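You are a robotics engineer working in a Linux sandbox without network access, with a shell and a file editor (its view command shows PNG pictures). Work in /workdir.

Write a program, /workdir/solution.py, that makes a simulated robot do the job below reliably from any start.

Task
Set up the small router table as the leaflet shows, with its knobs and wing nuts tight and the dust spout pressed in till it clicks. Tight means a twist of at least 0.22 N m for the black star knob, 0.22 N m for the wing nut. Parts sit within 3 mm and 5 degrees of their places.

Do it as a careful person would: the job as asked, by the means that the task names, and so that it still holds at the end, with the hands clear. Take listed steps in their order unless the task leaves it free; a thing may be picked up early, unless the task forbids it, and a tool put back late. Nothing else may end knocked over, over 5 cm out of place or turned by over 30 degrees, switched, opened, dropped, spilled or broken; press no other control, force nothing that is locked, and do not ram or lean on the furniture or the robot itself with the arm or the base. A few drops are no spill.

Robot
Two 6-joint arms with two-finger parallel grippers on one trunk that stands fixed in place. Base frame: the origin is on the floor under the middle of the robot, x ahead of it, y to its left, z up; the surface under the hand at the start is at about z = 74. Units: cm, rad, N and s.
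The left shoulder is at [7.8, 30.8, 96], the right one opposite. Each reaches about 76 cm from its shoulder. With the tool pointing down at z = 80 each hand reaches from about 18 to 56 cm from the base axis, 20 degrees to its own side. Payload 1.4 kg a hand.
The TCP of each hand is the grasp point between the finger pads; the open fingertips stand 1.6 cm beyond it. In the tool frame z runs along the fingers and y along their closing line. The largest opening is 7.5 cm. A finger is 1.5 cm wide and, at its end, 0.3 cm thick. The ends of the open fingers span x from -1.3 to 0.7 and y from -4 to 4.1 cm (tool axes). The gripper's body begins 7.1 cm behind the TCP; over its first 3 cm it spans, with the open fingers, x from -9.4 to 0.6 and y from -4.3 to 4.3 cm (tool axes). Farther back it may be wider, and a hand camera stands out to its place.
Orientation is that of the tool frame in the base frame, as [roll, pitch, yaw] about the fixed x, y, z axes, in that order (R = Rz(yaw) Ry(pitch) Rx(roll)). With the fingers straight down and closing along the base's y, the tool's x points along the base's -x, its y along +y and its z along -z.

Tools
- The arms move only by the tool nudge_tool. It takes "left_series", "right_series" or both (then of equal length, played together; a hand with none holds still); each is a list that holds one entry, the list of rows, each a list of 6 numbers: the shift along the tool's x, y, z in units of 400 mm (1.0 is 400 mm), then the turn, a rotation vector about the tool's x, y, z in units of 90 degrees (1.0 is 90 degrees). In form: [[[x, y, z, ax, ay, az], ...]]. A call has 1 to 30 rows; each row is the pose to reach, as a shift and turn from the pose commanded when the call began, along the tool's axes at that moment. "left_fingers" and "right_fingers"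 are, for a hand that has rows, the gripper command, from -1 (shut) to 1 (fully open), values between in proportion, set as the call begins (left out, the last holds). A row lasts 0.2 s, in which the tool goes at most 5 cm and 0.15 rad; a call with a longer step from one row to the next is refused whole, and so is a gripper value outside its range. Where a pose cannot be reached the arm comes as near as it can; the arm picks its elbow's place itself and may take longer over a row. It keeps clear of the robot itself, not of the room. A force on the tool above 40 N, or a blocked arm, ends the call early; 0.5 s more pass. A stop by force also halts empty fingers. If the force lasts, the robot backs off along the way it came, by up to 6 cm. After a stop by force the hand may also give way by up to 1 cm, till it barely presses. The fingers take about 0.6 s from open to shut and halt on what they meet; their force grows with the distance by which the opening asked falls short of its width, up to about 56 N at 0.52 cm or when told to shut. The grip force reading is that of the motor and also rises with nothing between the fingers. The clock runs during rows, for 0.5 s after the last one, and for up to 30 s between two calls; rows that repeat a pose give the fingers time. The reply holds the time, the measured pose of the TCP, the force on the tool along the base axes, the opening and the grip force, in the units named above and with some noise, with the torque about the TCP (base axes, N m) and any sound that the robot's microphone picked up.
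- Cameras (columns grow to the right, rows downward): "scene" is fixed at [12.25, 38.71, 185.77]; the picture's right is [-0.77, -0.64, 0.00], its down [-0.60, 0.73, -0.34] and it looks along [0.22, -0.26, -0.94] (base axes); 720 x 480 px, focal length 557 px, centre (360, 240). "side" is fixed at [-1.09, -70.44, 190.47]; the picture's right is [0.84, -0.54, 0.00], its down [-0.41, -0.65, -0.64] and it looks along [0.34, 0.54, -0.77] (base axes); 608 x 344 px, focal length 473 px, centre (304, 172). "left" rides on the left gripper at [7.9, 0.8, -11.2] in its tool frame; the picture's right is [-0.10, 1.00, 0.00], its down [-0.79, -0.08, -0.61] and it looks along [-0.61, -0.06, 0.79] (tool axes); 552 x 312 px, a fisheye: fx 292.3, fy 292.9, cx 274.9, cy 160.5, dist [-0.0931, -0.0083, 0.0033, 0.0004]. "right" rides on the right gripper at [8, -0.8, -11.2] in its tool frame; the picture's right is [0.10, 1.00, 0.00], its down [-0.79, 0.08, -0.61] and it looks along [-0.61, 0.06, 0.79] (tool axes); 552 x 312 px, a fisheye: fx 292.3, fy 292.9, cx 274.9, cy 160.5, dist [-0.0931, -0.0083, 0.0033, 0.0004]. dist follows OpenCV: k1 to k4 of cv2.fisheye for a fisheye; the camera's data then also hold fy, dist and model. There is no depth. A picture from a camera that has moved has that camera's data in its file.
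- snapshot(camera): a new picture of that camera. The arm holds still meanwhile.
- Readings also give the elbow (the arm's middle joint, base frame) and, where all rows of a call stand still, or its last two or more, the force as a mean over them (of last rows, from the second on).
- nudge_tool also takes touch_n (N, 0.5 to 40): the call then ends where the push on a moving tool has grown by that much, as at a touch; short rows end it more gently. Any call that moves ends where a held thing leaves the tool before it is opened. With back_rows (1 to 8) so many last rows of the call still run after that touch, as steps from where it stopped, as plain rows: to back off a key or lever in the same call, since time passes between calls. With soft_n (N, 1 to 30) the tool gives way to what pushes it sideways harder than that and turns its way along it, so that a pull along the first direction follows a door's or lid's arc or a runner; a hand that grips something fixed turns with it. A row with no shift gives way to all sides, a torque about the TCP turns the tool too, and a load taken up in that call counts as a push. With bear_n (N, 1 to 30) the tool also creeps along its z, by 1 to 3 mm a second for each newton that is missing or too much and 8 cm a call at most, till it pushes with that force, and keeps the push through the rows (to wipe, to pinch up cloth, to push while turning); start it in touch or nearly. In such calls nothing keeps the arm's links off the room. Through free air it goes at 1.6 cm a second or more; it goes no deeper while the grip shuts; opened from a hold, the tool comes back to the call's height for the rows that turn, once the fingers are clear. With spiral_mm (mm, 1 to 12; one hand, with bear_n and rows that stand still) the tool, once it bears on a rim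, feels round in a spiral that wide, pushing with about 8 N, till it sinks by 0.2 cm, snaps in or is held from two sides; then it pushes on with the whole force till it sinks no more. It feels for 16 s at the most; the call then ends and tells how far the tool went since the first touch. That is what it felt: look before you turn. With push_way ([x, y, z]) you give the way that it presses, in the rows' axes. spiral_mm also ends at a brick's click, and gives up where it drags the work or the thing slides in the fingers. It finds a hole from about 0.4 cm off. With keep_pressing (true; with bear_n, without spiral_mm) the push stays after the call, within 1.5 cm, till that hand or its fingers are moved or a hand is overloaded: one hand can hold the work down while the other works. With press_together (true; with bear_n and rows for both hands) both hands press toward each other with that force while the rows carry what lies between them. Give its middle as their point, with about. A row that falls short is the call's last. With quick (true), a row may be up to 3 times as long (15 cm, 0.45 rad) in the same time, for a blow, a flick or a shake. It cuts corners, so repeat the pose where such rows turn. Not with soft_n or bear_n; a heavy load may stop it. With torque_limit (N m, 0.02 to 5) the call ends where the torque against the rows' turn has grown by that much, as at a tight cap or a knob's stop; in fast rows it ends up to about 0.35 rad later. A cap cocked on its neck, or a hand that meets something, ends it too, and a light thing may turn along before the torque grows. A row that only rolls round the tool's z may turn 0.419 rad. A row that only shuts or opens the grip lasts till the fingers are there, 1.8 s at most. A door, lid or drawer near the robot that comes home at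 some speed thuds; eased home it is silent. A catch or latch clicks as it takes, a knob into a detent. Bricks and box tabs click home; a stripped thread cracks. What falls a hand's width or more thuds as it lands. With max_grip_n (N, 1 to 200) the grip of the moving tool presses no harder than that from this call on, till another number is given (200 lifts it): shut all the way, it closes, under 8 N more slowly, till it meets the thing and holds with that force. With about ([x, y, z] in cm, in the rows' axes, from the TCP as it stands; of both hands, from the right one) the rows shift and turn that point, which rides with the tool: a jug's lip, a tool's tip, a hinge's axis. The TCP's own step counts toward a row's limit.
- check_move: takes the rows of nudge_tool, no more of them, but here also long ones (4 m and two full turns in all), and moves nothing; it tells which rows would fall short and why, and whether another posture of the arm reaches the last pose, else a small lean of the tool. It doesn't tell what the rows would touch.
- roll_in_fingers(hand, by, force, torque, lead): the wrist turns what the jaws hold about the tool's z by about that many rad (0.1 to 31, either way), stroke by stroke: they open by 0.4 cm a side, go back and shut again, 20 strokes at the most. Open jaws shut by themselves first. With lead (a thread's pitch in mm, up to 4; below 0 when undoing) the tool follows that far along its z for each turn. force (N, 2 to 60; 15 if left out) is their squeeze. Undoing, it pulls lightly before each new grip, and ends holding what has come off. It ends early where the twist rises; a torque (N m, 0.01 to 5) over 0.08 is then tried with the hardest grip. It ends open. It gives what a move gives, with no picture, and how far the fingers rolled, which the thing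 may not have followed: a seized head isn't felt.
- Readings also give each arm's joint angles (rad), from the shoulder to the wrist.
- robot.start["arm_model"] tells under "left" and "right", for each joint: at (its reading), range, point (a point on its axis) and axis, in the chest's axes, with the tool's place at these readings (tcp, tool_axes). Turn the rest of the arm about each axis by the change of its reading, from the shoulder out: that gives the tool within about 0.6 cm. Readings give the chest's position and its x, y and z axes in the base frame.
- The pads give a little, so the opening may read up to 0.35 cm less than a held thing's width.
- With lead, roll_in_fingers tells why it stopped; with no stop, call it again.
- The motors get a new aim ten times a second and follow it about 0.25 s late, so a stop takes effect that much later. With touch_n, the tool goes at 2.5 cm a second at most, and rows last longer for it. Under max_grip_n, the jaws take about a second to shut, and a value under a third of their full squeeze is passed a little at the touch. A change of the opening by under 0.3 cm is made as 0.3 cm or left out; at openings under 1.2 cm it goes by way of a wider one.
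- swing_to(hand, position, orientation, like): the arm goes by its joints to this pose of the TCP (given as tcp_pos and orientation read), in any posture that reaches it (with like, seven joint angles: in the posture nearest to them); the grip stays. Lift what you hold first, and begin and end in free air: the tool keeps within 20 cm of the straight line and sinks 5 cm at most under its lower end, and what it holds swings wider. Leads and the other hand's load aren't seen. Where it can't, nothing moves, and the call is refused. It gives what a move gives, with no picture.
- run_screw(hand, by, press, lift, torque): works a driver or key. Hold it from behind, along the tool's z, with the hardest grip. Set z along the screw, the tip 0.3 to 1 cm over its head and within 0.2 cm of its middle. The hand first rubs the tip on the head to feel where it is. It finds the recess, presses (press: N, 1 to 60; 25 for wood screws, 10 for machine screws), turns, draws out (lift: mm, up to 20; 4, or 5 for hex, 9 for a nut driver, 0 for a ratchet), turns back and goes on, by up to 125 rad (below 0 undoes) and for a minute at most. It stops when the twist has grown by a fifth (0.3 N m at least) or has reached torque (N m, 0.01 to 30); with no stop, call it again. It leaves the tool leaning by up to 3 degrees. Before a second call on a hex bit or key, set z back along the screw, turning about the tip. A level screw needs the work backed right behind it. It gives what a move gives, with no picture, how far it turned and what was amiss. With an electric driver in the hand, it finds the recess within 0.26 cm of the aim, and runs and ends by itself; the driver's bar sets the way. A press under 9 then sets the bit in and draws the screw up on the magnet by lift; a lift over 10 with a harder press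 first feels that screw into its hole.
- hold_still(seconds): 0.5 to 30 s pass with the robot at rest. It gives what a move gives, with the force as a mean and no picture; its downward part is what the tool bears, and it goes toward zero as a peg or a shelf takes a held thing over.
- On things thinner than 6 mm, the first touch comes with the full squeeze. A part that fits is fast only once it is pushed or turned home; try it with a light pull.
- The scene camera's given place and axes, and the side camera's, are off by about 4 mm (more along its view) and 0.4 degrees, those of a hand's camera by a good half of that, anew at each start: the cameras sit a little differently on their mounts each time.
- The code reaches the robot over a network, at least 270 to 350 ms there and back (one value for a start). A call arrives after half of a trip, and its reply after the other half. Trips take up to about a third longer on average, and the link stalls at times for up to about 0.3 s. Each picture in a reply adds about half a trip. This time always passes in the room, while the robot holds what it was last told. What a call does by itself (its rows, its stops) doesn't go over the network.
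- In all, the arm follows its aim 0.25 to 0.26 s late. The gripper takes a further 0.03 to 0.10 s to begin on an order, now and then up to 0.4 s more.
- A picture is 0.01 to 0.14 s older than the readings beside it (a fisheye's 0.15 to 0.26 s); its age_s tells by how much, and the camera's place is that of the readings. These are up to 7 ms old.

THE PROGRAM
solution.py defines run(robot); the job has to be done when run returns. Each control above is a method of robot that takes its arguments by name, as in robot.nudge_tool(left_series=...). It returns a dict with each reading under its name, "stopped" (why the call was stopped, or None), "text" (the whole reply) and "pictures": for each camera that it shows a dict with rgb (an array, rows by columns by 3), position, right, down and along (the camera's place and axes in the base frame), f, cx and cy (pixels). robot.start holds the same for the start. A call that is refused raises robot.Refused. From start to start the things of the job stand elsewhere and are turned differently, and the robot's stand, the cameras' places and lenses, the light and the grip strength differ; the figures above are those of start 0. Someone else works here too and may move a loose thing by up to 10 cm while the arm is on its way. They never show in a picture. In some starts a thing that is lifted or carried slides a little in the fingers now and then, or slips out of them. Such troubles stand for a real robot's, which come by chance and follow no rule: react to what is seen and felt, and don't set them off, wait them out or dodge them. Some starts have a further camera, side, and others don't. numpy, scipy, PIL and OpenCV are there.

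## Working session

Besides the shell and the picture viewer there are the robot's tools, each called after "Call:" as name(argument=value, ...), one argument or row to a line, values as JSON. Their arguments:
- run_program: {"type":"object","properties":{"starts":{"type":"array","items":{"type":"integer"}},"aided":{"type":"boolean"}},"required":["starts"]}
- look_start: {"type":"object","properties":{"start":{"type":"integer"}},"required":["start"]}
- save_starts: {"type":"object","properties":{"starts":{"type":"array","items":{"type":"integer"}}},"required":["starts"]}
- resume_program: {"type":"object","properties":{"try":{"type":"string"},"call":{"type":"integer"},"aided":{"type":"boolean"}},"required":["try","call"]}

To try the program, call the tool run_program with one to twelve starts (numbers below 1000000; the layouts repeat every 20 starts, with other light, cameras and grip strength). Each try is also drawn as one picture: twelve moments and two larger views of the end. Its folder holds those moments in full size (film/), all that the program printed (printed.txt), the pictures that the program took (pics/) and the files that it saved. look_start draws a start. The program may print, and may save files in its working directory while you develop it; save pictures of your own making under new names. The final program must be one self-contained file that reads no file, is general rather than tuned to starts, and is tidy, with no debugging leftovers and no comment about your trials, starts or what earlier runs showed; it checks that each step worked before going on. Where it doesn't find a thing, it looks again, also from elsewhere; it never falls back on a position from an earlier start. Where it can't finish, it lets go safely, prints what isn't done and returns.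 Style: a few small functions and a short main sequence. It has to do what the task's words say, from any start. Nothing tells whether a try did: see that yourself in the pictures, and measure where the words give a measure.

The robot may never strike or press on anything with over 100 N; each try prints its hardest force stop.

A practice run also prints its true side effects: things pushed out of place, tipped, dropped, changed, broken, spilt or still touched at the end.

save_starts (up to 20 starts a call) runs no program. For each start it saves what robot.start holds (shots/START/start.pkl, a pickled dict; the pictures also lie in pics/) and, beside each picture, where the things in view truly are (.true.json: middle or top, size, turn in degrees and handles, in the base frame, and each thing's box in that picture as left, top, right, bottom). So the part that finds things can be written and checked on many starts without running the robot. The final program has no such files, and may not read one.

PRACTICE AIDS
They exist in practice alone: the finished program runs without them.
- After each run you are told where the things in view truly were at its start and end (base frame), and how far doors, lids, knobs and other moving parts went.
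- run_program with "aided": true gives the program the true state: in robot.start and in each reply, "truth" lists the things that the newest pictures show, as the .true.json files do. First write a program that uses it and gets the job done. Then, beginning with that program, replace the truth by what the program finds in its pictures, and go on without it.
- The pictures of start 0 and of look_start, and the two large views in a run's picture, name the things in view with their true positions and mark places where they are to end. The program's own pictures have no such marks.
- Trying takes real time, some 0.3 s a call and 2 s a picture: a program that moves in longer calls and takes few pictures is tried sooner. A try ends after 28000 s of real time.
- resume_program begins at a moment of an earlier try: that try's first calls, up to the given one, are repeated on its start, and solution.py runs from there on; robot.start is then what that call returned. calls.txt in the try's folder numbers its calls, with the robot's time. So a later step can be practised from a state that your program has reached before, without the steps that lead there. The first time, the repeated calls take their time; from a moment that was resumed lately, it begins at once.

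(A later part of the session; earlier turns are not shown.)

```bash
cd /workdir && cat src/d_kin.py src/e_arm.py src/f_kinds.py
```

```text
# ---------------------------------------------------------------- the arms

UPPER, FORE, KINK, WRIST = 26.4, 25.22, .2404, 7.39
TOOL = shift(4.4, 0, 16.63)
LOW, HIGH = np.array([-2.5, -1.5, .25, -1.53, -1.53, -2.05]), np.array([2.5, 2.05, 3.05, 1.53, 1.53, 2.05])
PLAY = np.array([1.5, 1.5, .7, 2, 2.2, 1.2]) / 1000


def links(q):
    """The frames of the shoulder, the elbow, the wrist and the hand, from the arm's foot."""
    q = np.moveaxis(q, -1, 0)
    shoulder = turn(Z, q[0]) @ shift(2, 0, 0) @ turn(Y, q[1])
    elbow = shoulder @ shift(z=UPPER) @ turn(Y, q[2] - KINK)
    wrist = elbow @ shift(z=FORE) @ turn(Y, q[3] + KINK)
    return shoulder, elbow, wrist, wrist @ shift(z=WRIST) @ turn(X, q[4]) @ turn(Z, q[5]) @ TOOL


def joints(T):
    """The joint angles that put the hand at T; beyond its reach the elbow's angle falls below KINK."""
    x, y, z = np.moveaxis((T @ inv(TOOL))[..., :3, 3], -1, 0)
    R = np.moveaxis(turn(Z, -np.arctan2(y, x)) @ T, (-2, -1), (0, 1))
    pitch = np.arctan2(R[0, 2], R[2, 2]) % (2 * pi)
    r, z = np.hypot(x, y) - 2 - WRIST * np.sin(pitch), z - WRIST * np.cos(pitch)
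    cos = (r * r + z * z - UPPER ** 2 - FORE ** 2) / (2 * UPPER * FORE)
    bend = np.arccos(cos.clip(-1, 1))
    shoulder = np.arctan2(r, z) - np.arctan2(FORE * np.sin(bend), UPPER + FORE * np.cos(bend))
    elbow = bend + KINK - (cos - 1).clip(0)
    return np.stack([np.arctan2(y, x), shoulder, elbow, pitch - shoulder - elbow,
                     -np.arcsin(R[1, 2].clip(-1, 1)), np.arctan2(R[1, 0], R[1, 1])], -1)


def gripper(width):
    """The fingers at this opening and the gripper's body, in the hand's frame."""
    sections = [(1.6, -1.2, .3), (-1, -2.3, .7), (-5, -6, 2.3), (-7.1, -9.4, 2.3)]  # z, back edge, thickness
    body = Body(1).solid([(x, y, z) for x in (-9.4, .9) for y in (-4.3, 4.3) for z in (-7.1, -10)])
    for side in (-1, 1):
        for pair in zip(sections, sections[1:]):
            body.solid([(x, side * (width / 2 + y), z) for z, back, thick in pair for x in (back, .75) for y in (0, thick)])
    return body


def gripper_balls(width):
    """Balls (x, y, z, radius) that fill the fingers, the gripper's body, its camera and the wrist."""
    rows = [(1.45, -1.2, .15), (.6, -1.6, .22), (-.7, -2.2, .35), (-2.2, -3.5, .6), (-4, -5.4, .95), (-6, -8.6, 1.15)]
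    fingers = [(x, side * (width / 2 + r), z, r) for z, back, r in rows for x in np.linspace(back + r, .7 - r, 3) for side in (-1, 1)]
    body = [(x, y, -9, 2.2) for x in (-7.8, -4.4, -1) for y in (-2.7, 0, 2.7)]
    return np.array(fingers + body + [(-4.4, 0, -13, 4.2), (-4.4, 0, -19, 4.2), (3.5, 0, -14, 2), (8, 0, -11.5, 1.7)])


class Trouble(Exception):
    """Something that keeps a step from being done as planned."""


class Arm:
    """An arm and what is known of its errors: six joint offsets, the foot's shift and tilt, the camera's mount."""
    STIFFNESS = np.array([80, 80, 80, 10, 10, 10]) * 100  # N cm per rad

    def __init__(self, robot, name):
        self.robot, self.name, start = robot, name, robot.start
        self.foot = shift(*np.add(start['chest position'], [*start['arm_model'][name]['point'][0][:2], 0]))
        self.error = np.r_[.005, .01, .005, np.zeros(7), -.012, np.zeros(7)]
        self.known = within(.012, .01, .015, .05, .035, .04, 1.5, .8, .35, .004, .007, .001, *[.25] * 3, *[.004] * 3)
        self.read(start)
        self.mount = inv(self.foot @ links(self.q)[3]) @ View(start['pictures'][name]).T
        self.aim, self.load, self.held, self.spurned = self.q, np.zeros(6), None, []
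        self.field = self.view(start, np.eye(4), 7.5)

    def read(self, reply):
        T = pose(reply[self.name + '_tcp_pos'], Rotation.from_euler('xyz', reply[self.name + '_orientation']))
        self.q, self.width, self.reply = joints(inv(self.foot) @ T), reply[self.name + '_width'], reply

    def angles(self):
        return self.q - PLAY * np.tanh((self.aim - self.q) / .004)

    def base(self):
        return moved(self.foot, self.error[6:12])

    def hand(self):
        """Where the hand truly is."""
        return self.base() @ links(self.angles() + self.error[:6])[3]

    def camera(self, error=None):
        error = self.error if error is None else error
        return moved(self.foot, error[6:12]) @ links(self.angles() + error[:6])[3] @ moved(self.mount, error[12:])

    def doubt(self, T):
        """How far off, as a covariance, the camera may see a thing at T."""
        steps = [between(T, self.camera() @ inv(self.camera(self.error + change)) @ T) for change in np.linalg.cholesky(inv(self.known)).T]
        return np.transpose(steps) @ steps

    def solve(self, T):
        return joints(inv(self.base()) @ T) - self.error[:6]

    def distance(self, points):
        return norm(points[..., :2] - self.base()[:2, 3], axis=-1)

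    def bearing(self, point):
        return np.arctan2(*(point - self.foot[:3, 3])[1::-1])

    def dislike(self, q):
        """A cost for postures like those in which something went wrong."""
        return sum(2 * np.exp(-3 * ((q - other) ** 2).sum(-1)) for other in self.spurned)

    def view(self, reply, hand, width):
        """The picture from the hand's camera, with its true pose and with the gripper masked out."""
        view = View(reply['pictures'][self.name])
        view.T, view.free[-70:, 150:-130] = hand @ moved(self.mount, self.error[12:]), False
        view.blank(gripper(width), hand, 3)
        return view

    def look(self):
        return self.view(self.robot.snapshot(camera=self.name), self.hand(), self.width)

    def learn(self, view, seen, trust, T, doubt):
        """Updates the errors from a thing that the view puts at seen, and that is at T within doubt."""
        weight = np.linalg.cholesky(inv(inv(trust) + inv(within(*np.hypot(doubt, [.08] * 3 + [.003] * 3))))).T
        prior, sight = np.linalg.cholesky(self.known).T, inv(view.T) @ seen
        fit = least_squares(lambda error: np.r_[prior @ (error - self.error), weight @ between(T, self.camera(error) @ sight)],
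                            self.error, x_scale=np.diag(self.known) ** -.5)
        log('learn', self.name, round(fit.cost, 1), between(T, seen) * [10, 10, 10, 1e3, 1e3, 1e3])  #dev
        if fit.cost < 12:
            self.error, self.known = fit.x, fit.jac.T @ fit.jac
        view.T = self.camera()
        return view.T @ sight

    def settle(self):
        """Makes the measured pose the commanded one."""
        T, self.aim = self.foot @ links(self.q)[3], self.q
        with suppress(self.robot.Refused):
            self.read(self.robot.swing_to(hand=self.name, position=T[:3, 3].tolist(),
                                          orientation=Rotation.from_matrix(T[:3, :3]).as_euler('xyz').tolist()))

    def send(self, aims, opening=None, **options):
        """Commands these joint angles, a row each."""
        aims = np.vstack([self.aim, np.clip(aims, LOW, HIGH)])
        hands = links(aims)[3]
        counts = [int(max(norm(d[:3]) / 4.4, norm(d[3:]) / .13, abs(change).max() / .13)) + 1
                  for d, change in zip(map(between, hands, hands[1:]), np.diff(aims, axis=0))]
        aims = np.vstack([np.linspace(a, b, n + 1)[1:] for a, b, n in zip(aims, aims[1:], counts)])
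        if opening is not None:
            options[self.name + '_fingers'] = min(opening / 3.75 - 1, 1)
        for part in np.array_split(aims, (len(aims) + 29) // 30):
            rows = [(between(np.eye(4), T) / np.repeat([40, pi / 2], 3)).tolist() for T in inv(links(self.aim)[3]) @ links(part)[3]]
            try:
                self.read(self.robot.nudge_tool(**{self.name + '_series': [rows]}, **options))
            except self.robot.Refused as refusal:
                raise Trouble(str(refusal))
            self.aim, reply = part[-1], self.reply
            record(self)  #dev
            if reply['stopped'] or any('out of reach' in key for key in reply):
                log('STOP', {k: v for k, v in reply.items() if k != 'text' and isinstance(v, str)}, rd(self))  #dev
                self.settle()
                raise Trouble(f'the {self.name} arm was stopped')

    def jacobian(self, q):
        hands = links(q + np.vstack([np.zeros(6), 1e-5 * np.eye(6)]))[3]
        return np.array([between(hands[0], T) for T in hands[1:]]).T / 1e-5

    def follow(self, path, push=0, rest=1, **options):
        """Takes the joints along a path, leading them by their friction and by their give under a load."""
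        last, way, aims = self.angles(), np.zeros(6), []
        for q in path:
            moving = abs(q - last) > .001
            way, last = np.where(moving, np.sign(q - last), way), np.where(moving, q, last)
            out = links(q)[2][:2, 3] @ [np.cos(q[0]), np.sin(q[0])] - 24
            up, down = np.array([[6, 17 + .5 * out, 15, 24, 16, 16], [6, 22 + .8 * out, 21, 23, 16, 16]]) / 1000 + PLAY
            give = (self.load + push) @ self.jacobian(q) / self.STIFFNESS
            aims.append(q + (up - down) / 2 + way * (up + down) / 2 + give)
        self.send(aims + aims[-1:] * rest, **options)
        log('   follow', self.name, len(path), 'miss', between(self.base() @ links(path[-1] + self.error[:6])[3], self.hand()) * [10, 10, 10, 1e3, 1e3, 1e3])  #dev

    def line(self, T, speed=3, **options):
        """Moves the hand straight to T, at about so many cm a row."""
        start = self.hand()
        step = between(start, T)
        shares = eased(max(norm(step[:3]), 30 * norm(step[3:])) / speed)
        self.follow(self.solve(np.array([moved(start, step * share) for share in shares])), **options)

    def grip(self, opening):
        try:
            self.send([self.aim] * 2, opening)
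        except Trouble:  # the arm sprang back as the fingers let go
            self.send([self.aim] * 2, opening)


def eased(rows):
    t = np.linspace(0, 1, int(1.5 * rows) + 3)[1:]
    return t * t * (3 - 2 * t)


# ---------------------------------------------------------------- the things of the job

class Kind:
    """A kind of thing: its colour, its turns that change nothing, the ways it can lie (the usual ones first),
    where to grip it, how far it slides home, and how far the tool may lean for that."""

    def __init__(self, colour, symmetry, rests=((X, 0),), usual=1, grips=(), travel=0, lean=.8, weight=0):
        self.colour, self.spins = np.array(colour), turn(Z, np.arange(symmetry) * 2 * pi / symmetry)
        self.rests, self.usual = [turn(*rest) for rest in rests], usual
        self.grips, self.travel, self.lean, self.weight = grips, travel, lean, weight

    def lying(self, rest, step):
        """The poses in which it lies in this way, turned in steps of this angle."""
        return turn(Z, np.arange(0, 6.28 / (len(self.spins) if abs(rest[2, 2]) > .999 else 1), step)) @ rest


# A colour is log(red / green), log(blue / green) and log(green), less the bench's, then how far each may stray.
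# A grip is its middle (x, y, z), the direction in which the fingers close, its width and how poor it is.
WHITE, BLACK = (.23, .16, .8, .13, .15, .5), (.22, .18, -.6, .12, .15, .65)
KINDS = dict(
    table=Kind(WHITE, 1), leaflet=Kind((.25, .05, .7, .16, .25, .55), 1), rack=Kind((.45, -.1, .05, .18, .22, .4), 2),
    stud=Kind(WHITE, 24, grips=[(0, 0, .6, 0, .6, 0)]),
    fence=Kind((.29, -.1, .55, .13, .2, .65), 1, travel=2.7, weight=2.5,
               grips=[(0, -.8, 2.5, 0, 6, 0), (0, -4, 4.45, pi / 2, 1.4, .6), *((x, -4, 3.3, pi / 2, 1.4, 1.5) for x in (-5, 5))]),
    washer=Kind(WHITE, 24, grips=[(0, 0, .4, 0, 2.4, 0)], travel=1.5),
    knob=Kind(BLACK, 6, [(X, 0), (X, pi), (X, 1)], grips=[(0, 0, 1.8, 0, 3.6, 0)], travel=.7, lean=.3),
    spout=Kind(BLACK, 24, [(Y, 0), (Y, 1.65), (Y, pi)], 2, [(0, 0, 3.2, pi / 2, 3.4, 0)], travel=1.2, lean=.2),
    riser=Kind((.46, -.15, .45, .16, .22, .45), 2, grips=[(0, 0, .6, pi / 2, 3.6, 0)], travel=3),
    featherboard=Kind((.42, -.9, .5, .25, .6, .6), 1, grips=[(0, 0, .6, pi / 2, 5.6, 0)], travel=1.8),
    nut=Kind((.23, .13, .1, .13, .2, 1.4), 2, [(X, 0), (X, pi / 2), (X, 1.99)], 3, [(0, 0, 1.6, 0, 3.6, 0)], travel=.5, lean=.3),
    guard=Kind((.8, -.65, 0, .28, .6, .7), 1, [(X, .37), (X, -pi / 2), (X, 2.46)], travel=1.2,
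               grips=[(x, 1.3, 2.7, pi / 2, 1.4, abs(x) / 9) for x in (-2.2, 0, 2.2)]),
    block=Kind((1, .08, -.3, .45, .22, .7), 2, [(Y, 0), (Y, pi / 2), (Y, .8), (Y, pi), (X, pi / 2)], 3, travel=1.2,
               grips=[(0, 0, 2.5, 0, 2.8, 0), (0, 0, 2.5, pi / 2, 4.8, .1)]))

FENCE = shift(0, 5.25, 0)
STEPS = [('fence', FENCE), ('washer', shift(11, 7.15, 1.2)), ('washer', shift(-11, 7.15, 1.2)),
         ('knob', shift(11, 7.15, 2)), ('knob', shift(-11, 7.15, 2)), ('spout', FENCE @ shift(0, -.1, 2.4)),
         ('riser', shift(0, -7.68, 0)), ('featherboard', shift(0, -6.48, 1.2)),
         ('nut', shift(3.5, -7.68, 2.4)), ('nut', shift(-3.5, -7.68, 2.4)),
         ('guard', FENCE @ shift(0, -5.3, 3.6)), ('block', shift(-12.5, -3.2, -1.2))]
THREADS = dict(knob=.125, nut=.09)  # their pitches
STUDS = np.array([(3.5, -7.68, 1.4), (-3.5, -7.68, 1.4), (11, 7.15, 1.3), (-11, 7.15, 1.3)])


class Thing:
    """Something on the bench or, with T in the hand's frame, in a hand. The score tells how clearly it was seen."""

    def __init__(self, name, T, score=1):
        self.name, self.T, self.score, self.body, self.kind = name, T, score, SHAPES[name], KINDS.get(name)

    def middle(self):
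        return self.body.middle(self.T)

    def gaps(self, points, radii=0):
        flat = at(inv(self.T), points.reshape(-1, 3))
        return self.body.gaps(flat, np.broadcast_to(radii, points.shape[:-1]).ravel()).reshape(points.shape[:-1])


class Shop:
    """The arms, the steps still to do and all that is known to be about."""

    def __init__(self, robot):
        self.robot, self.arms, self.steps = robot, [Arm(robot, 'left'), Arm(robot, 'right')], list(STEPS)
        self.things, self.table, self.bench, self.cameras = [Thing('trunk', np.eye(4))], None, None, {}

    def others(self, *these):
        return [thing for thing in self.things if thing not in these]

    def named(self, *names):
        return [thing for thing in self.things if thing.name in names]

    def loose(self):
        return self.named(*dict(STEPS))

    def lacking(self):
        wanted = Counter(['rack'] + [name for name, _ in self.steps])
        return list((wanted - Counter(thing.name for thing in self.things)).elements())

    def nearest(self, point):
        return min(self.arms, key=lambda arm: arm.distance(point))

    def cover(self, thing):
        """What may hide the thing in a picture."""
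        held = [(arm.held.body, arm.hand() @ arm.held.T) for arm in self.arms if arm.held and arm.held is not thing]
        return held + [(other.body, other.T) for other in self.others(thing) if other.kind]
```

```bash
cd /workdir && cat src/g_find.py src/h_plan.py
```

```text
# ---------------------------------------------------------------- finding things

LYING, ASTRAY = within(.5, .5, .15, .02, .02, .07), within(.6, .6, .4, .1, .1, .12)  # how well a part's pose is known


def tints(view):
    """Each pixel's colour against the bench's, and where the bench shows."""
    logs = np.log(view.rgb + 8) @ np.array([[1, 0, 0], [-1, -1, 1], [0, 1, 0]], 'f4')
    green = view.free & (logs[..., 0] < -.08) & (logs[..., 1] < -.05)
    logs -= np.median(logs[green], 0) if green.any() else 0
    logs[logs[..., 2] < -1.35] = BLACK[:3]
    return logs, green


def plane(low, high, z, cell):
    return np.dstack(np.meshgrid(*(np.arange(a, b, cell) for a, b in zip(low, high)), z))


def bench_outline(view):
    points = plane((10, -70), (90, 110), BENCH, .5)
    green = sample(tints(view)[1].astype('u1'), view.pixel(points), cv2.INTER_NEAREST)
    return cv2.convexHull(points[cv2.morphologyEx(green, cv2.MORPH_OPEN, np.ones((9, 9))) > 0][:, :2].astype('f4'))[:, 0]


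def outline_match(window, eye, body, T, cell):
    """How well the body's outline, as seen from eye, fits a window on the plane through its middle. Gives score and pose."""
    middle, mask = body.middle(T), np.zeros((52, 52), 'u1')
    for patch in body.patches:
        rays = at(T, patch) - eye
        points = eye + rays * (middle[2] - eye[2]) / rays[:, 2:] - middle
        cv2.fillConvexPoly(mask, cv2.convexHull(((points[:, :2] / cell + 26) * 8).clip(-9e3, 9e3).astype('i4')), 1, cv2.LINE_8, 3)
    rim = cv2.dilate(mask, np.ones((7, 7))) - mask
    (fill, seen), (spill, around) = ([cv2.matchTemplate(layer, m.astype('f4'), cv2.TM_CCORR) / (m.sum() + 1) for layer in window]
                                     for m in (mask, rim))
    scores = fill / np.maximum(seen, .75) * (1 - spill / np.maximum(around, .75) - .5 * (.75 - around).clip(0))
    _, score, _, corner = cv2.minMaxLoc(scores)
    return score, shift(*(np.array(corner) - len(scores) // 2) * cell) @ T


def candidates(view, name, area):
    """Things of this kind that the view may show in an area of the bench: found by colour and outline, fitted by their edges."""
    body, kind, eye, found = SHAPES[name], KINDS[name], view.T[:3, 3], []
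    like = view.free / (1 + (((tints(view)[0] - kind.colour[:3]) / kind.colour[3:]) ** 2).sum(-1) ** 3)
    rests, cell = [body.on_bench(kind.lying(rest, pi / 18)) for rest in kind.rests], body.size() / 36
    points = plane(area.min(0) - 39 * cell - 2, area.max(0) + 39 * cell + 2, body.middle(rests[0][0])[2], cell)
    layers = [sample(layer.astype('f4'), pixels) for pixels in [view.pixel(points)] for layer in (like, view.free)]
    soft = cv2.GaussianBlur(layers[0], (0, 0), 7)
    peaks = np.argwhere((soft == cv2.dilate(soft, np.ones((15, 15)))) & (soft > .1))
    for row, column in peaks[inside(area, points[tuple(peaks.T)]) > -1.5]:
        window, ray, fits = [layer[row - 38:row + 38, column - 38:column + 38] for layer in layers], points[row, column] - eye, []
        reaches = np.geomspace(max(3, 1.3 * cell * view.f[0] / norm(ray)), 1, 5)
        for rest, poses in enumerate(rests):
            middles = body.middle(poses)
            poses = shift(*(eye + ray * (middles[:, 2:] - eye[2]) / ray[2] - middles).T) @ poses
            matches = [outline_match(window, eye, body, T, cell) for T in poses]
            best = np.argsort([-score for score, _ in matches])[:4]
            for score, T in (matches[k] for k in {*best, *(best + len(poses) // 2) % len(poses)}):
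                if score > .25:
                    T, share, _ = refine(view, body, T, LYING, reaches=reaches)
                    fits.append((score * (1 if rest < kind.usual else .75), share, T))
        for score, _, T in sorted(fits, key=lambda fit: -fit[0] * (.3 + .7 * fit[1]))[:1]:
            T, share, _ = locate(view, body, T, LYING, ASTRAY if view.k else LYING)
            found.append(Thing(name, T, score * (.3 + .7 * share)))
            found[-1].dev = score, share  #dev
    return found


def covers(view, thing, other):
    eye = view.T[:3, 3]
    return thing.body.hides(at(inv(thing.T), eye), at(inv(thing.T), [eye + 2 * (other.middle() - eye)]), 0)[0]


def find(view, names, area):
    """The things of these names (one name for each) that the view shows."""
    found, names = [], list(names)
    for thing in sorted((c for name in set(names) for c in candidates(view, name, area)), key=lambda c: -c.score):
        rivals = [other for other in found if other.name != 'rack' or thing.score < .4]
        if thing.score > .25 and thing.name in names and not any(covers(view, thing, o) or covers(view, o, thing) for o in rivals):
            names.remove(thing.name)
            found.append(thing)
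    return found


# ---------------------------------------------------------------- planning

LEAD = 1.8  # how much wider than a grip the fingers open
PLUMB = unit(np.array([-4.4, 0, -24]))  # the way from the TCP to the wrist, in the hand's frame
SIGHT = np.linspace([2.5, 0, -2], [8, 0, -13], 7)  # the camera's line of sight


def gaps_to(things, points, radii=0):
    return np.min([thing.gaps(points, radii) for thing in things], 0)


def clearances(arm, q, balls, things):
    """For each posture, the least gap from the arm and its balls to the things, and that to the bench."""
    _, elbow, wrist, hand = (arm.base() @ T for T in links(q + arm.error[:6]))
    points = np.concatenate([at(hand, balls[:, :3]), at(wrist, [[0, 0, 0]]), at(elbow, [[0, 0, 11], [0, 0, 18]])], -2)
    radii = np.r_[balls[:, 3], 4, 4, 4]
    return gaps_to(things, points, radii).min(-1), (points[..., 2] - radii).min(-1) - BENCH


def strain(q):
    """How awkward postures are: near the joints' ends or near full stretch."""
    room = np.minimum(q - LOW, HIGH - q)
    return np.where(room.min(-1) < .025, np.inf, (60 * (.12 - room).clip(0) ** 2).sum(-1) + 4 * (.75 - q[..., 2]).clip(0) ** 2)


def grasps(part):
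    """The hand's poses in the part's frame, with their widths and costs."""
    found = []
    for *middle, way, width, cost in part.kind.grips:
        for flip in (0, pi)[:1 + (len(part.kind.spins) == 1)]:
            G = shift(*middle) @ turn(Z, way - pi / 2 + flip) @ DOWN @ turn(Y, np.arange(-35, 35) * .09) @ shift(.25, 0, -.9)
            balls = gripper_balls(width + .6)
            gaps = Thing(part.name, np.eye(4)).gaps(at(G, balls[:, :3]), balls[:, 3])
            found += [(g, width, cost) for g in G[gaps.min(1) > 0]]
    return [np.array(column) for column in zip(*found)]


def hands_at(part, T, G):
    """The hand's poses for grasps G of the part at T, raised till the fingertips clear what it rests on."""
    hands = T @ G
    tips = at(hands, [[-1.2, 0, 1.6], [.7, 0, 1.6]])[..., 2].min(-1)
    return shift(z=(part.body.floor(T) + .12 - tips).clip(0)) @ hands


def grasp_costs(arm, part, poses, things, choice, rise=0):
    """The cost of each grasp, by pose, by spin of the part and by grasp. With rise, the part must come down so far."""
    G, widths, poor = choice
    poses = poses[:, None] @ part.kind.spins
    up = np.einsum('psi,gij->psgj', poses[..., 2, :3], G[:, :3, :3])
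    costs, lean = np.full(up.shape[:3], np.inf), np.arccos((up @ PLUMB).clip(-1, 1))
    p, s, g = np.nonzero((lean < (part.kind.lean if rise else 1.1)) & (abs(up[..., 1]) < .55))
    hands = hands_at(part, poses[p, s], G[g])
    q = arm.solve(hands)
    cost = strain(q) + poor[g] + lean[p, s, g] ** 2 * (12 if rise else 1) + 3 * up[p, s, g, 1] ** 2
    cost += strain(arm.solve(shift(z=rise) @ hands @ shift(z=-4))) + strain(arm.solve(shift(z=rise + 2) @ hands @ shift(z=-1)))
    cost += .3 * (q[:, 5] + .2).clip(0) * (rise and part.name in THREADS) + arm.dislike(q)
    cost += 2 * (gaps_to(things, at(hands, SIGHT)).min(1) < .3)
    for width in set(widths):
        chosen = np.isfinite(cost) & (widths[g] == width)
        if chosen.any():
            balls = gripper_balls(min(width + LEAD * .7, 7.5))
            gap, bench = clearances(arm, q[chosen], np.vstack([balls, balls[24:] - [0, 0, 4, 0]]), things)
            cost[chosen] += np.where((gap < 0) | (bench < -.3), np.inf, (1 - gap).clip(0) ** 2 + 5 * (-bench).clip(0))
    costs[p, s, g] = cost
    return costs


def stages(shop, part, things):
    """Free poses on the bench where the part may be put down: in reach of the left arm, of both arms, and of the right one."""
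    lying = np.vstack([part.kind.lying(rest, pi / 8) for rest in part.kind.rests[:min(part.kind.usual, 2)]])
    spots = plane(shop.bench.min(0), shop.bench.max(0), BENCH + 1, 2.5).reshape(-1, 3)
    spots = spots[(gaps_to(things, spots) > 2.5) & (inside(shop.bench, spots) > 3.5) & (spots[:, 0] < 62)]
    poses = part.body.on_bench(shift(*np.moveaxis(spots[:, None] - part.body.middle(lying), -1, 0)) @ lying)
    points = at(poses, part.body.edges[::len(part.body.edges) // 30, :3])
    room = np.minimum(gaps_to(things, points), inside(shop.bench, points) - 1).min(2)
    left, right = ((abs(arm.distance(spots) - 40) - 6).clip(0) for arm in shop.arms)
    chosen = [np.zeros((0, 4, 4))]
    for far in (left, np.maximum(left, right)) * 6 + (right,) * 2:
        best = (room.max(1) - .04 * far ** 2 - 99 * (room.max(1) < 1.5)).argmax()
        chosen.append(poses[best][room[best] > 1.5])
        room[norm(spots - spots[best], axis=1) < 4] = 0
    return np.vstack(chosen)


def first_leg(shop, part, goal, keep_off=(), ignored=()):
    """The cheapest way to the goal, by the bench if need be; without a goal, to any free spot. Gives the first arm,
    its grasp, the width, where the part goes and whether that is the goal; or None."""
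    things, choice = shop.others(part, *ignored), grasps(part)
    poses = np.array([part.T, *stages(shop, part, things + list(keep_off))])
    costs = np.array([grasp_costs(arm, part, poses, things, choice) for arm in shop.arms])
    left = np.zeros(len(poses))
    if goal is not None:
        final = grasp_costs(shop.arms[0], part, goal[None], things, choice, part.kind.travel)
        costs, poses = np.concatenate([costs, [final, final + np.inf]], 1), np.vstack([poses, [goal]])
        left = np.r_[left + np.inf, 0]
    best = costs.min(2)
    for _ in range(4):
        onward = best + left[:, None] + 1.5
        left = np.minimum(left, (best + onward[:, 1:].min(1, initial=np.inf, keepdims=True)).min((0, 2)))
    total = best[:, :1] + onward[:, 1:]
    if np.isinf(total.min(initial=np.inf)):
        log('plan', part.name, 'NONE', part.middle(), 'take', best[:, 0].min(1), 'goal', best[0, -1].min(), len(poses))  #dev
        return None
    a, stage, g = np.unravel_index(total.argmin(), total.shape)
    take, put = part.kind.spins[costs[a, [0, stage + 1], :, g].argmin(1)]
    log('plan', part.name, part.middle()[:2], len(poses), 'cost', total.min().round(1), shop.arms[a].name, 'first', best[a, 0, g].round(1), 'to', 'goal' if goal is not None and stage == len(poses) - 2 else poses[stage + 1][:2, 3], best[a, stage + 1, g].round(1), 'lean', *(np.degrees(np.arccos(-(T @ choice[0][g])[2, 2])).round() for T in (part.T @ take, poses[stage + 1] @ put)))  #dev
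    return shop.arms[a], take @ choice[0][g], choice[1][g], poses[stage + 1] @ put @ inv(take), goal is not None and stage == len(poses) - 2


def curve(knots, t):
    return np.c_[(1 - t) ** 3, 3 * t * (1 - t) ** 2, 3 * t * t * (1 - t), t ** 3] @ knots


def route(shop, arm, end):
    """Joint angles along a short way to the end that keeps the hand, and what it holds, clear of the things."""
    start, rng, balls = arm.angles(), np.random.default_rng(0), gripper_balls(arm.width)
    if arm.held:
        outline = at(arm.held.T, arm.held.body.edges[::9, :3])
        balls = np.vstack([balls, np.c_[outline, np.full(len(outline), .1)]])
    knots = np.tile([start, start, end, end], (70, 1, 1))
    knots[:, 1:3] += np.array([[1], [-1]]) * (end - start) * rng.uniform(0, .4, (70, 2, 1)) ** 1.5
    knots[1:, 1:3, 1:4] += rng.uniform(0, 1, (69, 2, 1)) * (rng.normal([.1, 1.2, 1.1], .25, (69, 2, 3)) - knots[1:, 1:3, 1:4])
    for spread in (.15, .1, .1, .05, .05):
        knots[:, 1:3] = knots[:, 1:3].clip(LOW + .05, HIGH - .05)
        paths = curve(knots, np.r_[0, eased(11)])
        gaps = np.minimum(*clearances(arm, paths, balls, shop.things))
        lengths = norm(np.diff(paths, axis=1) * [45, 45, 35, 25, 25, 25], axis=2).sum(1)
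        costs = lengths + 10 * ((3.5 - gaps).clip(0) ** 2).sum(1) + 300 * (.8 - gaps).clip(0).sum(1)
        if arm.held:
            costs += 5 * (3 - inside(shop.bench, (arm.foot @ links(paths)[3])[..., :3, 3])).clip(0).sum(1)
        best = costs.argmin()
        chosen, gaps, length = knots[best].copy(), gaps[best], lengths[best]
        if gaps[3:-3].min() > 2.5 and not arm.held:
            break
        knots[:] = chosen
        knots[1:, 1:3] += rng.normal(0, spread, (69, 2, 6))
    log('route', arm.name, (arm.foot @ links(end)[3])[:3, 3], 'len', length.round(), 'gap', gaps[[0, -1]], gaps[1:-1].min().round(1))  #dev
    if gaps.min() < min(0, gaps[0] - .2) or np.minimum(end - LOW, HIGH - end).min() < -.03:
        raise Trouble(f'there is no free way for the {arm.name} arm')
    return curve(chosen, eased(length / 4.5))


def park(shop, arm):
    q = np.array([np.sign(arm.foot[1, 3]) * 1.4, .1, 1.55, 1.4, 0, 0])
    if abs(arm.angles() - q).max() > .2:
        arm.follow(route(shop, arm, q))


def travel(shop, arm, T, opening=None):
    """Takes the hand to T, with the other arm out of the way."""
    park(shop, shop.arms[arm is shop.arms[0]])
    arm.width = opening or arm.width
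    arm.follow(route(shop, arm, arm.solve(T)), opening=opening and min(opening, 7.5))


def viewpoint(shop, arm, points, distance, posture=None):
    """A pose of the hand from which its camera sees the points from about so far: steeply, or with this roll and lean."""
    rolls, leans, sides, far, down = combinations(np.arange(-4, 5) * .42, np.arange(-1, 6) * .19, (-.4, 0, .4), np.arange(7) * 3 + distance, (.33, .5))
    middle = points.mean(0)
    hands = shift(*middle) @ turn(Z, arm.bearing(middle) + sides) @ turn(Y, -leans) @ DOWN @ turn(Z, rolls)
    hands = hands @ shift(far * np.sin(down) - 8, 0, 11.2 - far * np.cos(down))
    q, eyes = arm.solve(hands), (hands @ arm.mount)[:, :3, 3]
    cost = strain(q) + arm.dislike(q) + far / 12 + sides ** 2 + 4 * (1 - arm.field.shows(at(inv(hands), points)).mean(1))
    cost += (rolls - posture[0]) ** 2 + 3 * (leans - posture[1]) ** 2 if posture else .1 * rolls ** 2 - 5 * unit(eyes - middle)[:, 2]
    cost += (3 - np.minimum(*clearances(arm, q, gripper_balls(7.5), shop.things))).clip(0) ** 2 * 3
    for thing in shop.named('table', 'leaflet', 'fence'):
        if thing.gaps(middle) > .3:
            cost += 5 * thing.body.hides(at(inv(thing.T), middle), at(inv(thing.T), eyes), -.5)
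    return hands[cost.argmin()]
```

```bash
cd /workdir && cat src/i_see.py src/j_hand.py
```

```text
# ---------------------------------------------------------------- keeping track of the things

SURE = .45  # the score of a thing that was seen clearly


def note(shop, view, area, below=2):
    """Replaces the parts in an area that the view should show, if their score is below this, by those it does show."""
    shot('note', view, shop.things[0], None)  #dev
    for thing in shop.named('table', 'leaflet'):
        view.blank(thing.body, thing.T)
    for part in shop.loose():
        shown = inside(area, part.middle()) > 0 and view.shows(at(part.T, part.body.edges[:, :3])).mean() > .8
        if part.score < below * shown:
            shop.things.remove(part)
    for part in shop.loose():
        view.blank(part.body, part.T)
    names = [name for name, _ in shop.steps] + ['rack']
    found = [thing for thing in find(view, names, area) if thing.score > SURE]
    for _ in range(2):
        for thing in found:
            if thing.name != 'rack' or not shop.named('rack'):
                shop.things.append(thing)
            view.blank(thing.body, thing.T)
            log('   noted', thing.name, thing.middle(), round(thing.score, 2), np.array(thing.dev), off(thing.name, thing.T))  #dev
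        found = find(view, shop.lacking(), area)


def place_table(shop, view, camera):
    """Finds the table in a fixed camera's view; the first time, the view is set right by it."""
    for seen in find(view, ['table'], shop.bench):
        if shop.table is None:
            shop.table = Thing('table', level(seen.T, shift(z=TOP)))
            shop.things.append(shop.table)
        T = min(level(seen.T, shop.table.T) @ turn(Z, [0, pi]), key=lambda T: norm(between(T, shop.table.T)[3:]))
        log('table seen', camera, seen.score, between(shop.table.T, T))  #dev
        if camera not in shop.cameras:
            seen = refine(view, shop.table.body, T, within(2, 2, .6, .007, .007, .1))[0]
            view.T = shop.cameras[camera] = shop.table.T @ inv(seen) @ view.T
        elif camera == next(iter(shop.cameras)) and norm(between(T, shop.table.T) * [1, 1, 1, 0, 0, 15]) > .7:
            shop.table.T = T


def survey(shop):
    """Looks over the bench with the fixed cameras."""
    for arm in shop.arms:
        park(shop, arm)
    for camera, below in (('scene', 2), ('side', SURE)):
        if camera in shop.robot.start['pictures']:
            view = View(shop.robot.snapshot(camera=camera)['pictures'][camera])
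            view.T = shop.cameras.get(camera, view.T)
            shop.bench = bench_outline(view) if shop.bench is None else shop.bench
            place_table(shop, view, camera)
            if not shop.named('leaflet'):
                shop.things += find(view, ['leaflet'], shop.bench)
            if camera in shop.cameras:
                note(shop, view, work_area(shop), below)
    if shop.table is None:
        raise Trouble('the router table is not to be seen')


def work_area(shop):
    """The part of the bench that belongs to this job."""
    near = oblong(0, 100, *(shop.table.T[1, 3] + [-70, 58]))
    return cv2.intersectConvexConvex(shop.bench.astype('f4'), near.astype('f4'))[1][:, 0]


def sight_table(shop, arm, view, doubt=.1):
    """Places the table in the view, and learns from it; it may have moved by doubt. Gives its pose, or None."""
    table, spread = shop.table, np.array([doubt, doubt, .01, 0, 0, doubt / 12])
    loosely = inv(2 * arm.doubt(table.T) + inv(within(*np.hypot(1.5 * spread, [.3] * 3 + [.01] * 3))))
    seen, share, trust = locate(view, table.body, table.T, loosely, loosely, shop.cover(table))
    log('table', arm.name, 'share', round(share, 2), 'sd', np.diag(inv(trust)) ** .5 * [10, 10, 10, 1e3, 1e3, 1e3])  #dev
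    shot('table', view, table, seen)  #dev
    if share > .6:
        seen = arm.learn(view, seen, trust, table.T, spread)
        table.T = level(seen, table.T) if doubt else table.T
        return seen


def look_at_table(shop, arm, doubt, posture=(0, 0)):
    middle = shop.table.T[:3, 3]
    travel(shop, arm, viewpoint(shop, arm, middle + unit(arm.foot[:3, 3] - middle) * [[4, 4, 0]], 22, posture), 7.5)
    return sight_table(shop, arm, arm.look(), doubt) is not None


def calibrate(shop, arm):
    """Learns the arm's errors from looking at the table in several postures."""
    postures = (0, 0), (1.2, 0), (1.2, .5), (0, .55), (-1.2, .5), (-1.2, 0)
    if sum(look_at_table(shop, arm, 0, posture) for posture in postures) < 2:
        raise Trouble(f'the {arm.name} camera does not find the table')


def look_at(shop, points, radius, distance):
    point = points.mean(0)
    arm = shop.nearest(point)
    travel(shop, arm, viewpoint(shop, arm, points, distance), 7.5)
    note(shop, arm.look(), cv2.intersectConvexConvex(work_area(shop), ring(radius, *point[:2]).astype('f4'))[1][:, 0])


def examine(shop, part):
    """Looks at a part from close by. Gives it as it is seen now, or None."""
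    point, size = part.middle(), part.body.size()
    log('examine', part.name, point)  #dev
    part.score = -1
    look_at(shop, point + 1.2 * (at(part.T, part.body.edges[::7, :3]) - point), 8 + size / 4, 16 + size / 3)
    near = [thing for thing in shop.named(part.name) if norm(thing.middle() - point) < 11]
    return min(near, key=lambda thing: norm(thing.middle() - point), default=None)


def take_stock(shop, names):
    """Checks the doubtful parts, then goes over the bench with the hands' cameras while one of these is lacking."""
    for part in shop.loose():
        if part.score < SURE and part in shop.things:
            examine(shop, part)
    area = work_area(shop)
    points = plane(area.min(0) + 7, area.max(0), BENCH + 1, 13).reshape(-1, 3)
    for point in points[(gaps_to(shop.named('table', 'leaflet'), points) > -4) & (inside(area, points) > 0)]:
        if set(names) & set(shop.lacking()) and shop.nearest(point).distance(point) < 78:
            log('sweep', point, shop.lacking())  #dev
            with suppress(Trouble):
                look_at(shop, np.c_[ring(6, *point[:2]), np.full(20, point[2])], 15, 25)


def seek(shop, name):
    """A part of this kind, seen from close by."""
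    for _ in range(4):
        if not shop.named(name):
            survey(shop)
            take_stock(shop, [name])
        for part in sorted(shop.named(name), key=lambda part: shop.arms[0].distance(part.middle()))[:1]:
            part = examine(shop, part)
            if part:
                return part
    raise Trouble(f'no {name} is to be found')


def sight_part(shop, arm, part):
    """Places a lying part more exactly, from where the hand is."""
    view = arm.look()
    seen, share, trust = locate(view, part.body, part.T, within(.35, .35, .15, .015, .015, .06), ASTRAY, shop.cover(part))
    log('part', part.name, 'share', round(share, 2), 'moved', between(part.T, seen) * [10, 10, 10, 57, 57, 57], 'truth', off(part.name, seen))  #dev
    shot('part', view, part, seen)  #dev
    if share < .3:
        raise Trouble(f'the {part.name} is not where it was')
    rest = min((level(seen, rest) for rest in part.kind.rests), key=lambda T: norm(between(T, seen)[3:]))
    part.T = arm.learn(view, seen, trust, part.body.on_bench(rest), [9, 9, .15, .05, .05, 9])


def sight_held(arm, view):
    """Places the held part in the hand, where it may have slid."""
    part, hand = arm.held, arm.hand()
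    axes = np.kron(np.eye(2), hand[:3, :3])
    firm, loose = (axes @ within(*spread) @ axes.T for spread in ((.15, .1, .12, .012, .03, .012), (.5, .1, .4, .015, .15, .015)))
    seen, share, _ = locate(view, part.body, hand @ part.T, firm, loose, prior=hand @ part.gripped)
    log('held', part.name, 'share', round(share, 2), 'moved', between(part.T, inv(hand) @ seen) * [10, 10, 10, 57, 57, 57], 'truth', off(part.name, seen), 'w', arm.width)  #dev
    shot('held', view, part, seen)  #dev
    if share < .25 or arm.width < .6:
        raise Trouble(f'the {part.name} is not in the hand as it should be')
    part.T = inv(hand) @ seen
    if norm(between(part.T, part.gripped) * [1, 1, 1, 3, 3, 3]) > .35:
        part.gripped = part.T


# ---------------------------------------------------------------- moving things about

def approach(shop, arm, part, G, width):
    """Puts the open fingers round a part for grasp G, looking at it on the way."""
    travel(shop, arm, hands_at(part, part.T, G) @ shift(z=-4), width + LEAD)
    sight_part(shop, arm, part)
    arm.line(hands_at(part, part.T, G) @ shift(z=-2.2))
    sight_part(shop, arm, part)
    arm.line(hands_at(part, part.T, G), 1)


def back_off(arm, opening):
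    arm.grip(opening)
    arm.line(arm.hand() @ shift(z=-4), 1.5)


def pick(shop, arm, part, G, width):
    approach(shop, arm, part, G, width)
    arm.grip(0)
    log('grip', part.name, arm.width, rd(arm))  #dev
    if abs(arm.width - width) > .55:
        back_off(arm, width + LEAD)
        raise Trouble(f'the fingers missed the {part.name}')
    aimed = between(np.eye(4), inv(arm.hand()) @ part.T @ G)
    part.gripped = part.T = shift(aimed[0], 0, aimed[2]) @ turn(Y, aimed[4]) @ inv(G)
    shop.things.remove(part)
    arm.held, arm.load = part, np.r_[0, 0, part.kind.weight, 0, 0, 0]
    arm.line(shift(z=2) @ arm.hand() @ shift(z=-1), 1.5)
    sight_held(arm, arm.look())


def release(arm):
    part, opening = arm.held, arm.width + 1.3
    part.T, arm.held, arm.load = arm.hand() @ part.T, None, np.zeros(6)
    back_off(arm, opening)


def put(shop, arm, T):
    """Sets the held part down on the bench."""
    part = arm.held
    travel(shop, arm, shift(z=2) @ T @ inv(part.T) @ shift(z=-1))
    sight_held(arm, arm.look())
    arm.line(shift(z=.6) @ T @ inv(part.T), 1.5)
    arm.line(shift(z=-.15) @ T @ inv(part.T), .5)
    shop.things.append(part)
    release(arm)
    part.T = level(part.T, T)


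def handhold(part, step):
    """A point on top of the part's bulk; on a long part, near the end that leads in this step."""
    bulk = max(part.body.corners, key=lambda corners: ConvexHull(corners).volume)
    columns = at(part.T, bulk.mean(0)) + np.arange(17)[:, None, None] * unit(step) + np.arange(5, -1, -.05)[:, None] * Z
    hits = part.gaps(columns) < 0
    column = max(hits.any(1).argmin() - 3, 0)
    return columns[column, hits[column].argmax()]


def best_drag(shop, arm, part):
    """A step along the bench that makes the part easier to take, and the hand's pose for it, from its fingertips."""
    things, outline = shop.others(part), at(part.T, part.body.edges[::5, :3])
    steps = at(turn(Z, np.arange(16) * pi / 8), np.outer([1.5, 3, 5, 7], X))
    room = np.minimum(gaps_to(things, outline + steps[:, :, None]), inside(shop.bench, outline + steps[:, :, None])).min(2)
    steps = steps[np.minimum.accumulate(room, 1) > min(.5, gaps_to(things, outline).min())]
    costs = grasp_costs(arm, part, shift(*steps.T) @ part.T, things, grasps(part)).min((1, 2)).clip(0, 5)
    costs += .3 * (arm.distance(part.middle() + steps) - 46).clip(0) + .05 * norm(steps, axis=1)
    rolls, leans, sides = combinations(np.arange(-6, 7) * .3, np.arange(-1, 15) * .09, np.arange(-3, 4) * .25)
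    tools = turn(Z, arm.bearing(part.middle()) + sides) @ turn(Y, -leans) @ DOWN @ turn(Z, rolls)
    tips = at(tools, [[-1.2, 0, 1.6], [.7, 0, 1.6]])
    tools = shift(*-tips[np.arange(len(tips)), tips[..., 2].argmin(1)].T) @ tools
    for step in steps[costs.argsort()[:20]]:
        q = arm.solve(shift(*(handhold(part, step) + np.array([0 * step, step, 2 * Z])).T)[:, None] @ tools)
        gap, bench = clearances(arm, q, gripper_balls(0), things)
        cost = (strain(q) + np.where((gap < .2) | (bench < .1), np.inf, (1 - gap).clip(0))).sum(0) + leans ** 2 + sides ** 2 + .1 * rolls ** 2
        if np.isfinite(cost.min()):
            log('drag', part.name, arm.name, step, 'cost', cost.min().round(1), 'roll lean side', np.array([rolls, leans, sides])[:, cost.argmin()], q[0, cost.argmin()])  #dev
            return step, tools[cost.argmin()]
    raise Trouble(f'the {part.name} is out of reach')


def drag(shop, part):
    """Draws a part along the bench, with the fingertips pressed on it."""
    arm, push = shop.nearest(part.middle()), np.r_[0, 0, -3, 0, 0, 0]
    step, tool = best_drag(shop, arm, part)
    travel(shop, arm, shift(*(handhold(part, step) + 2 * Z)) @ tool, .01)
    with suppress(Trouble):
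        sight_part(shop, arm, part)
    start = shift(*handhold(part, step)) @ tool
    arm.line(shift(z=.8) @ start, 1)
    arm.line(start, .5, push=push)
    log('pressed', between(start, arm.hand()) * [10, 10, 10, 1e3, 1e3, 1e3], rd(arm))  #dev
    arm.line(shift(*step) @ start, .8, push=push)
    arm.line(shift(*(step + 2 * Z)) @ start, 1)
    part.T = shift(*step) @ part.T


def carry(shop, part, goal, keep_off=()):
    """Takes the part toward the goal, and leaves it in the left hand once it is held fit to go there. Gives the goal as
    the part is turned. Without a goal, the part goes to a free spot."""
    for _ in range(12):
        leg = first_leg(shop, part, goal, keep_off)
        if leg is None:
            free(shop, part, goal)
        else:
            arm, G, width, target, last = leg
            pick(shop, arm, part, G, width)
            if last:
                return target
            put(shop, arm, target)
        name, part = part.name, examine(shop, part)
        if part is None:
            raise Trouble(f'the {name} is lost from sight')
        if leg and goal is None:
            return None
    raise Trouble(f'the {part.name} did not get where it should')


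def free(shop, part, goal):
    """For a part with no way to its goal: moves a neighbour that is in the way, or else drags the part."""
    near = sorted(set(shop.loose()) - {part}, key=lambda thing: part.gaps(thing.middle(), 20))[:3 * (goal is not None)]
    for count, neighbour in enumerate(near, 1):
        leg = first_leg(shop, part, goal, ignored=near[:count])
        if leg:
            return stow(shop, neighbour, [Thing(part.name, shift(x, y) @ T) for T in (part.T, leg[3]) for x, y in ring(4, n=6)])
    drag(shop, part)


def stow(shop, part, keep_off):
    part = examine(shop, part)
    if part:
        carry(shop, part, None, keep_off)


def hauled(T, studs, steps):
    """The poses that the table goes through as these studs are drawn by these steps; it trails behind."""
    poses = [T @ shift(*0 * studs.T)]
    for _ in range(6):
        arms = (poses[-1][:, :3, :3] @ studs[..., None])[..., 0] * [1, 1, 0]
        angles, pivots = np.cross(arms, steps / 6)[:, 2] / (16 ** 2 + (arms ** 2).sum(1)), poses[-1][:, :3, 3] + arms
        poses.append(shift(*(pivots + steps / 6).T) @ turn(Z, angles) @ shift(*-pivots.T) @ poses[-1])
    return np.stack(poses, 1)


def best_haul(shop):
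    """How to draw the table so that the next places come within the left arm's reach: the stud, its step, the table's
    poses and the parts in the way. None if there is no need, or no way."""
    arm, table, names = shop.arms[0], shop.table, [name for name, _ in shop.steps]
    reach = np.array([dict(fence=56, guard=56, block=56).get(name, 49) for name in names])
    places, soon = [place[:3, 3] for _, place in shop.steps], 1 if 'fence' in names else 4
    if 'riser' not in names or (arm.distance(at(table.T, places)) < reach)[:soon].all():
        return None
    studs = STUDS[[True, True, names.count('washer') > 1, 'washer' in names]]
    k, ways, lengths = combinations(np.arange(len(studs)), np.arange(36) * pi / 18, np.arange(0, 19, 2))
    studs, steps = studs[k], lengths[:, None] * turn(Z, ways)[:, :3, 0]
    poses = hauled(table.T, studs, steps)
    rim, beyond = at(poses, table.body.edges[:216:4, :3] - 7.6 * Z), (arm.distance(at(poses[:, -1], places)) - reach + 2).clip(0)
    cost = lengths / 4 + 3 * beyond[:, :soon].sum(1) + .5 * beyond.sum(1) + (arm.distance(at(table.T, studs)) - 52).clip(0)
    cost += (1 - inside(shop.bench, rim[:, -1]).min(1)).clip(0) ** 3 / 4 + 20 * poses[:, -1, 0, 0] ** 2
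    blocking = {}
    for thing in shop.others(table):
        gaps = thing.gaps(rim).min(2)
        blocking[thing] = gaps.min(1) < np.minimum(2, gaps[:, 0] - .1)
        cost += blocking[thing] * (5 if thing in shop.loose() else 999)
    best = cost.argmin()
    log('haul', studs[best], steps[best], 'cost', cost[best].round(1), 'far', beyond[best].round(), 'yaw', np.degrees(between(table.T, poses[best, -1])[5]).round(), 'edge', inside(shop.bench, rim[best, -1]).min().round(1), [t.name for t in blocking if blocking[t][best]])  #dev
    if lengths[best]:
        return studs[best], steps[best], poses[best], [thing for thing in shop.loose() if blocking[thing][best]]


def haul(shop, stud, step):
    """Draws the table by a stud."""
    arm, handle = shop.arms[0], Thing('stud', shift(*at(shop.table.T, stud)))
    choice = grasps(handle)
    costs = grasp_costs(arm, handle, handle.T[None], shop.others(shop.table) + [bare(shop.table, stud)], choice)[0]
    ends = shift(*step) @ handle.T @ handle.kind.spins[:, None] @ choice[0]
    costs += strain(arm.solve(ends))
    if np.isinf(costs.min()):
        raise Trouble('the table cannot be taken hold of')
    spin, g = np.unravel_index(costs.argmin(), costs.shape)
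    G = handle.kind.spins[spin] @ choice[0][g]
    travel(shop, arm, hands_at(handle, handle.T, G) @ shift(z=-4), 2.8)
    if sight_table(shop, arm, arm.look(), .3) is None:
        raise Trouble('the table is not where it was')
    start = hands_at(handle, shift(*at(shop.table.T, stud)), G)
    arm.line(start, 1)
    arm.grip(0)
    log('stud', arm.width)  #dev
    arm.line(shift(*step) @ start, 1, push=np.r_[7 * unit(step), 0, 0, 0])
    log('hauled', between(shift(*step) @ start, arm.hand()) * [10, 10, 10, 1e3, 1e3, 1e3], rd(arm))  #dev
    arm.follow([arm.angles()])
    shop.table.T = hauled(shop.table.T, stud[None], between(start, arm.hand())[None, :3] * [1, 1, 0])[0, -1]
    back_off(arm, 2.8)


def bare(table, stud):
    """The table without this stud."""
    rest = Thing('table', table.T)
    rest.body = Body(1)
    for corners in table.body.corners:
        if norm(corners.mean(0)[:2] - stud[:2]) > .1:
            rest.body.solid(corners)
    return rest


def bring_table(shop):
    """Draws the table nearer if need be, after clearing its way."""
    for _ in range(6):
        plan = best_haul(shop)
        if plan is None:
            return
        stud, step, poses, blocking = plan
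        if blocking:
            stow(shop, blocking[0], [Thing('table', T @ shift(x, y)) for T in poses[2::2] for x, y in ring(2, n=4)])
            continue
        haul(shop, stud, step)
        if not look_at_table(shop, shop.arms[0], 1):
            raise Trouble('the table is not where it should be')
```

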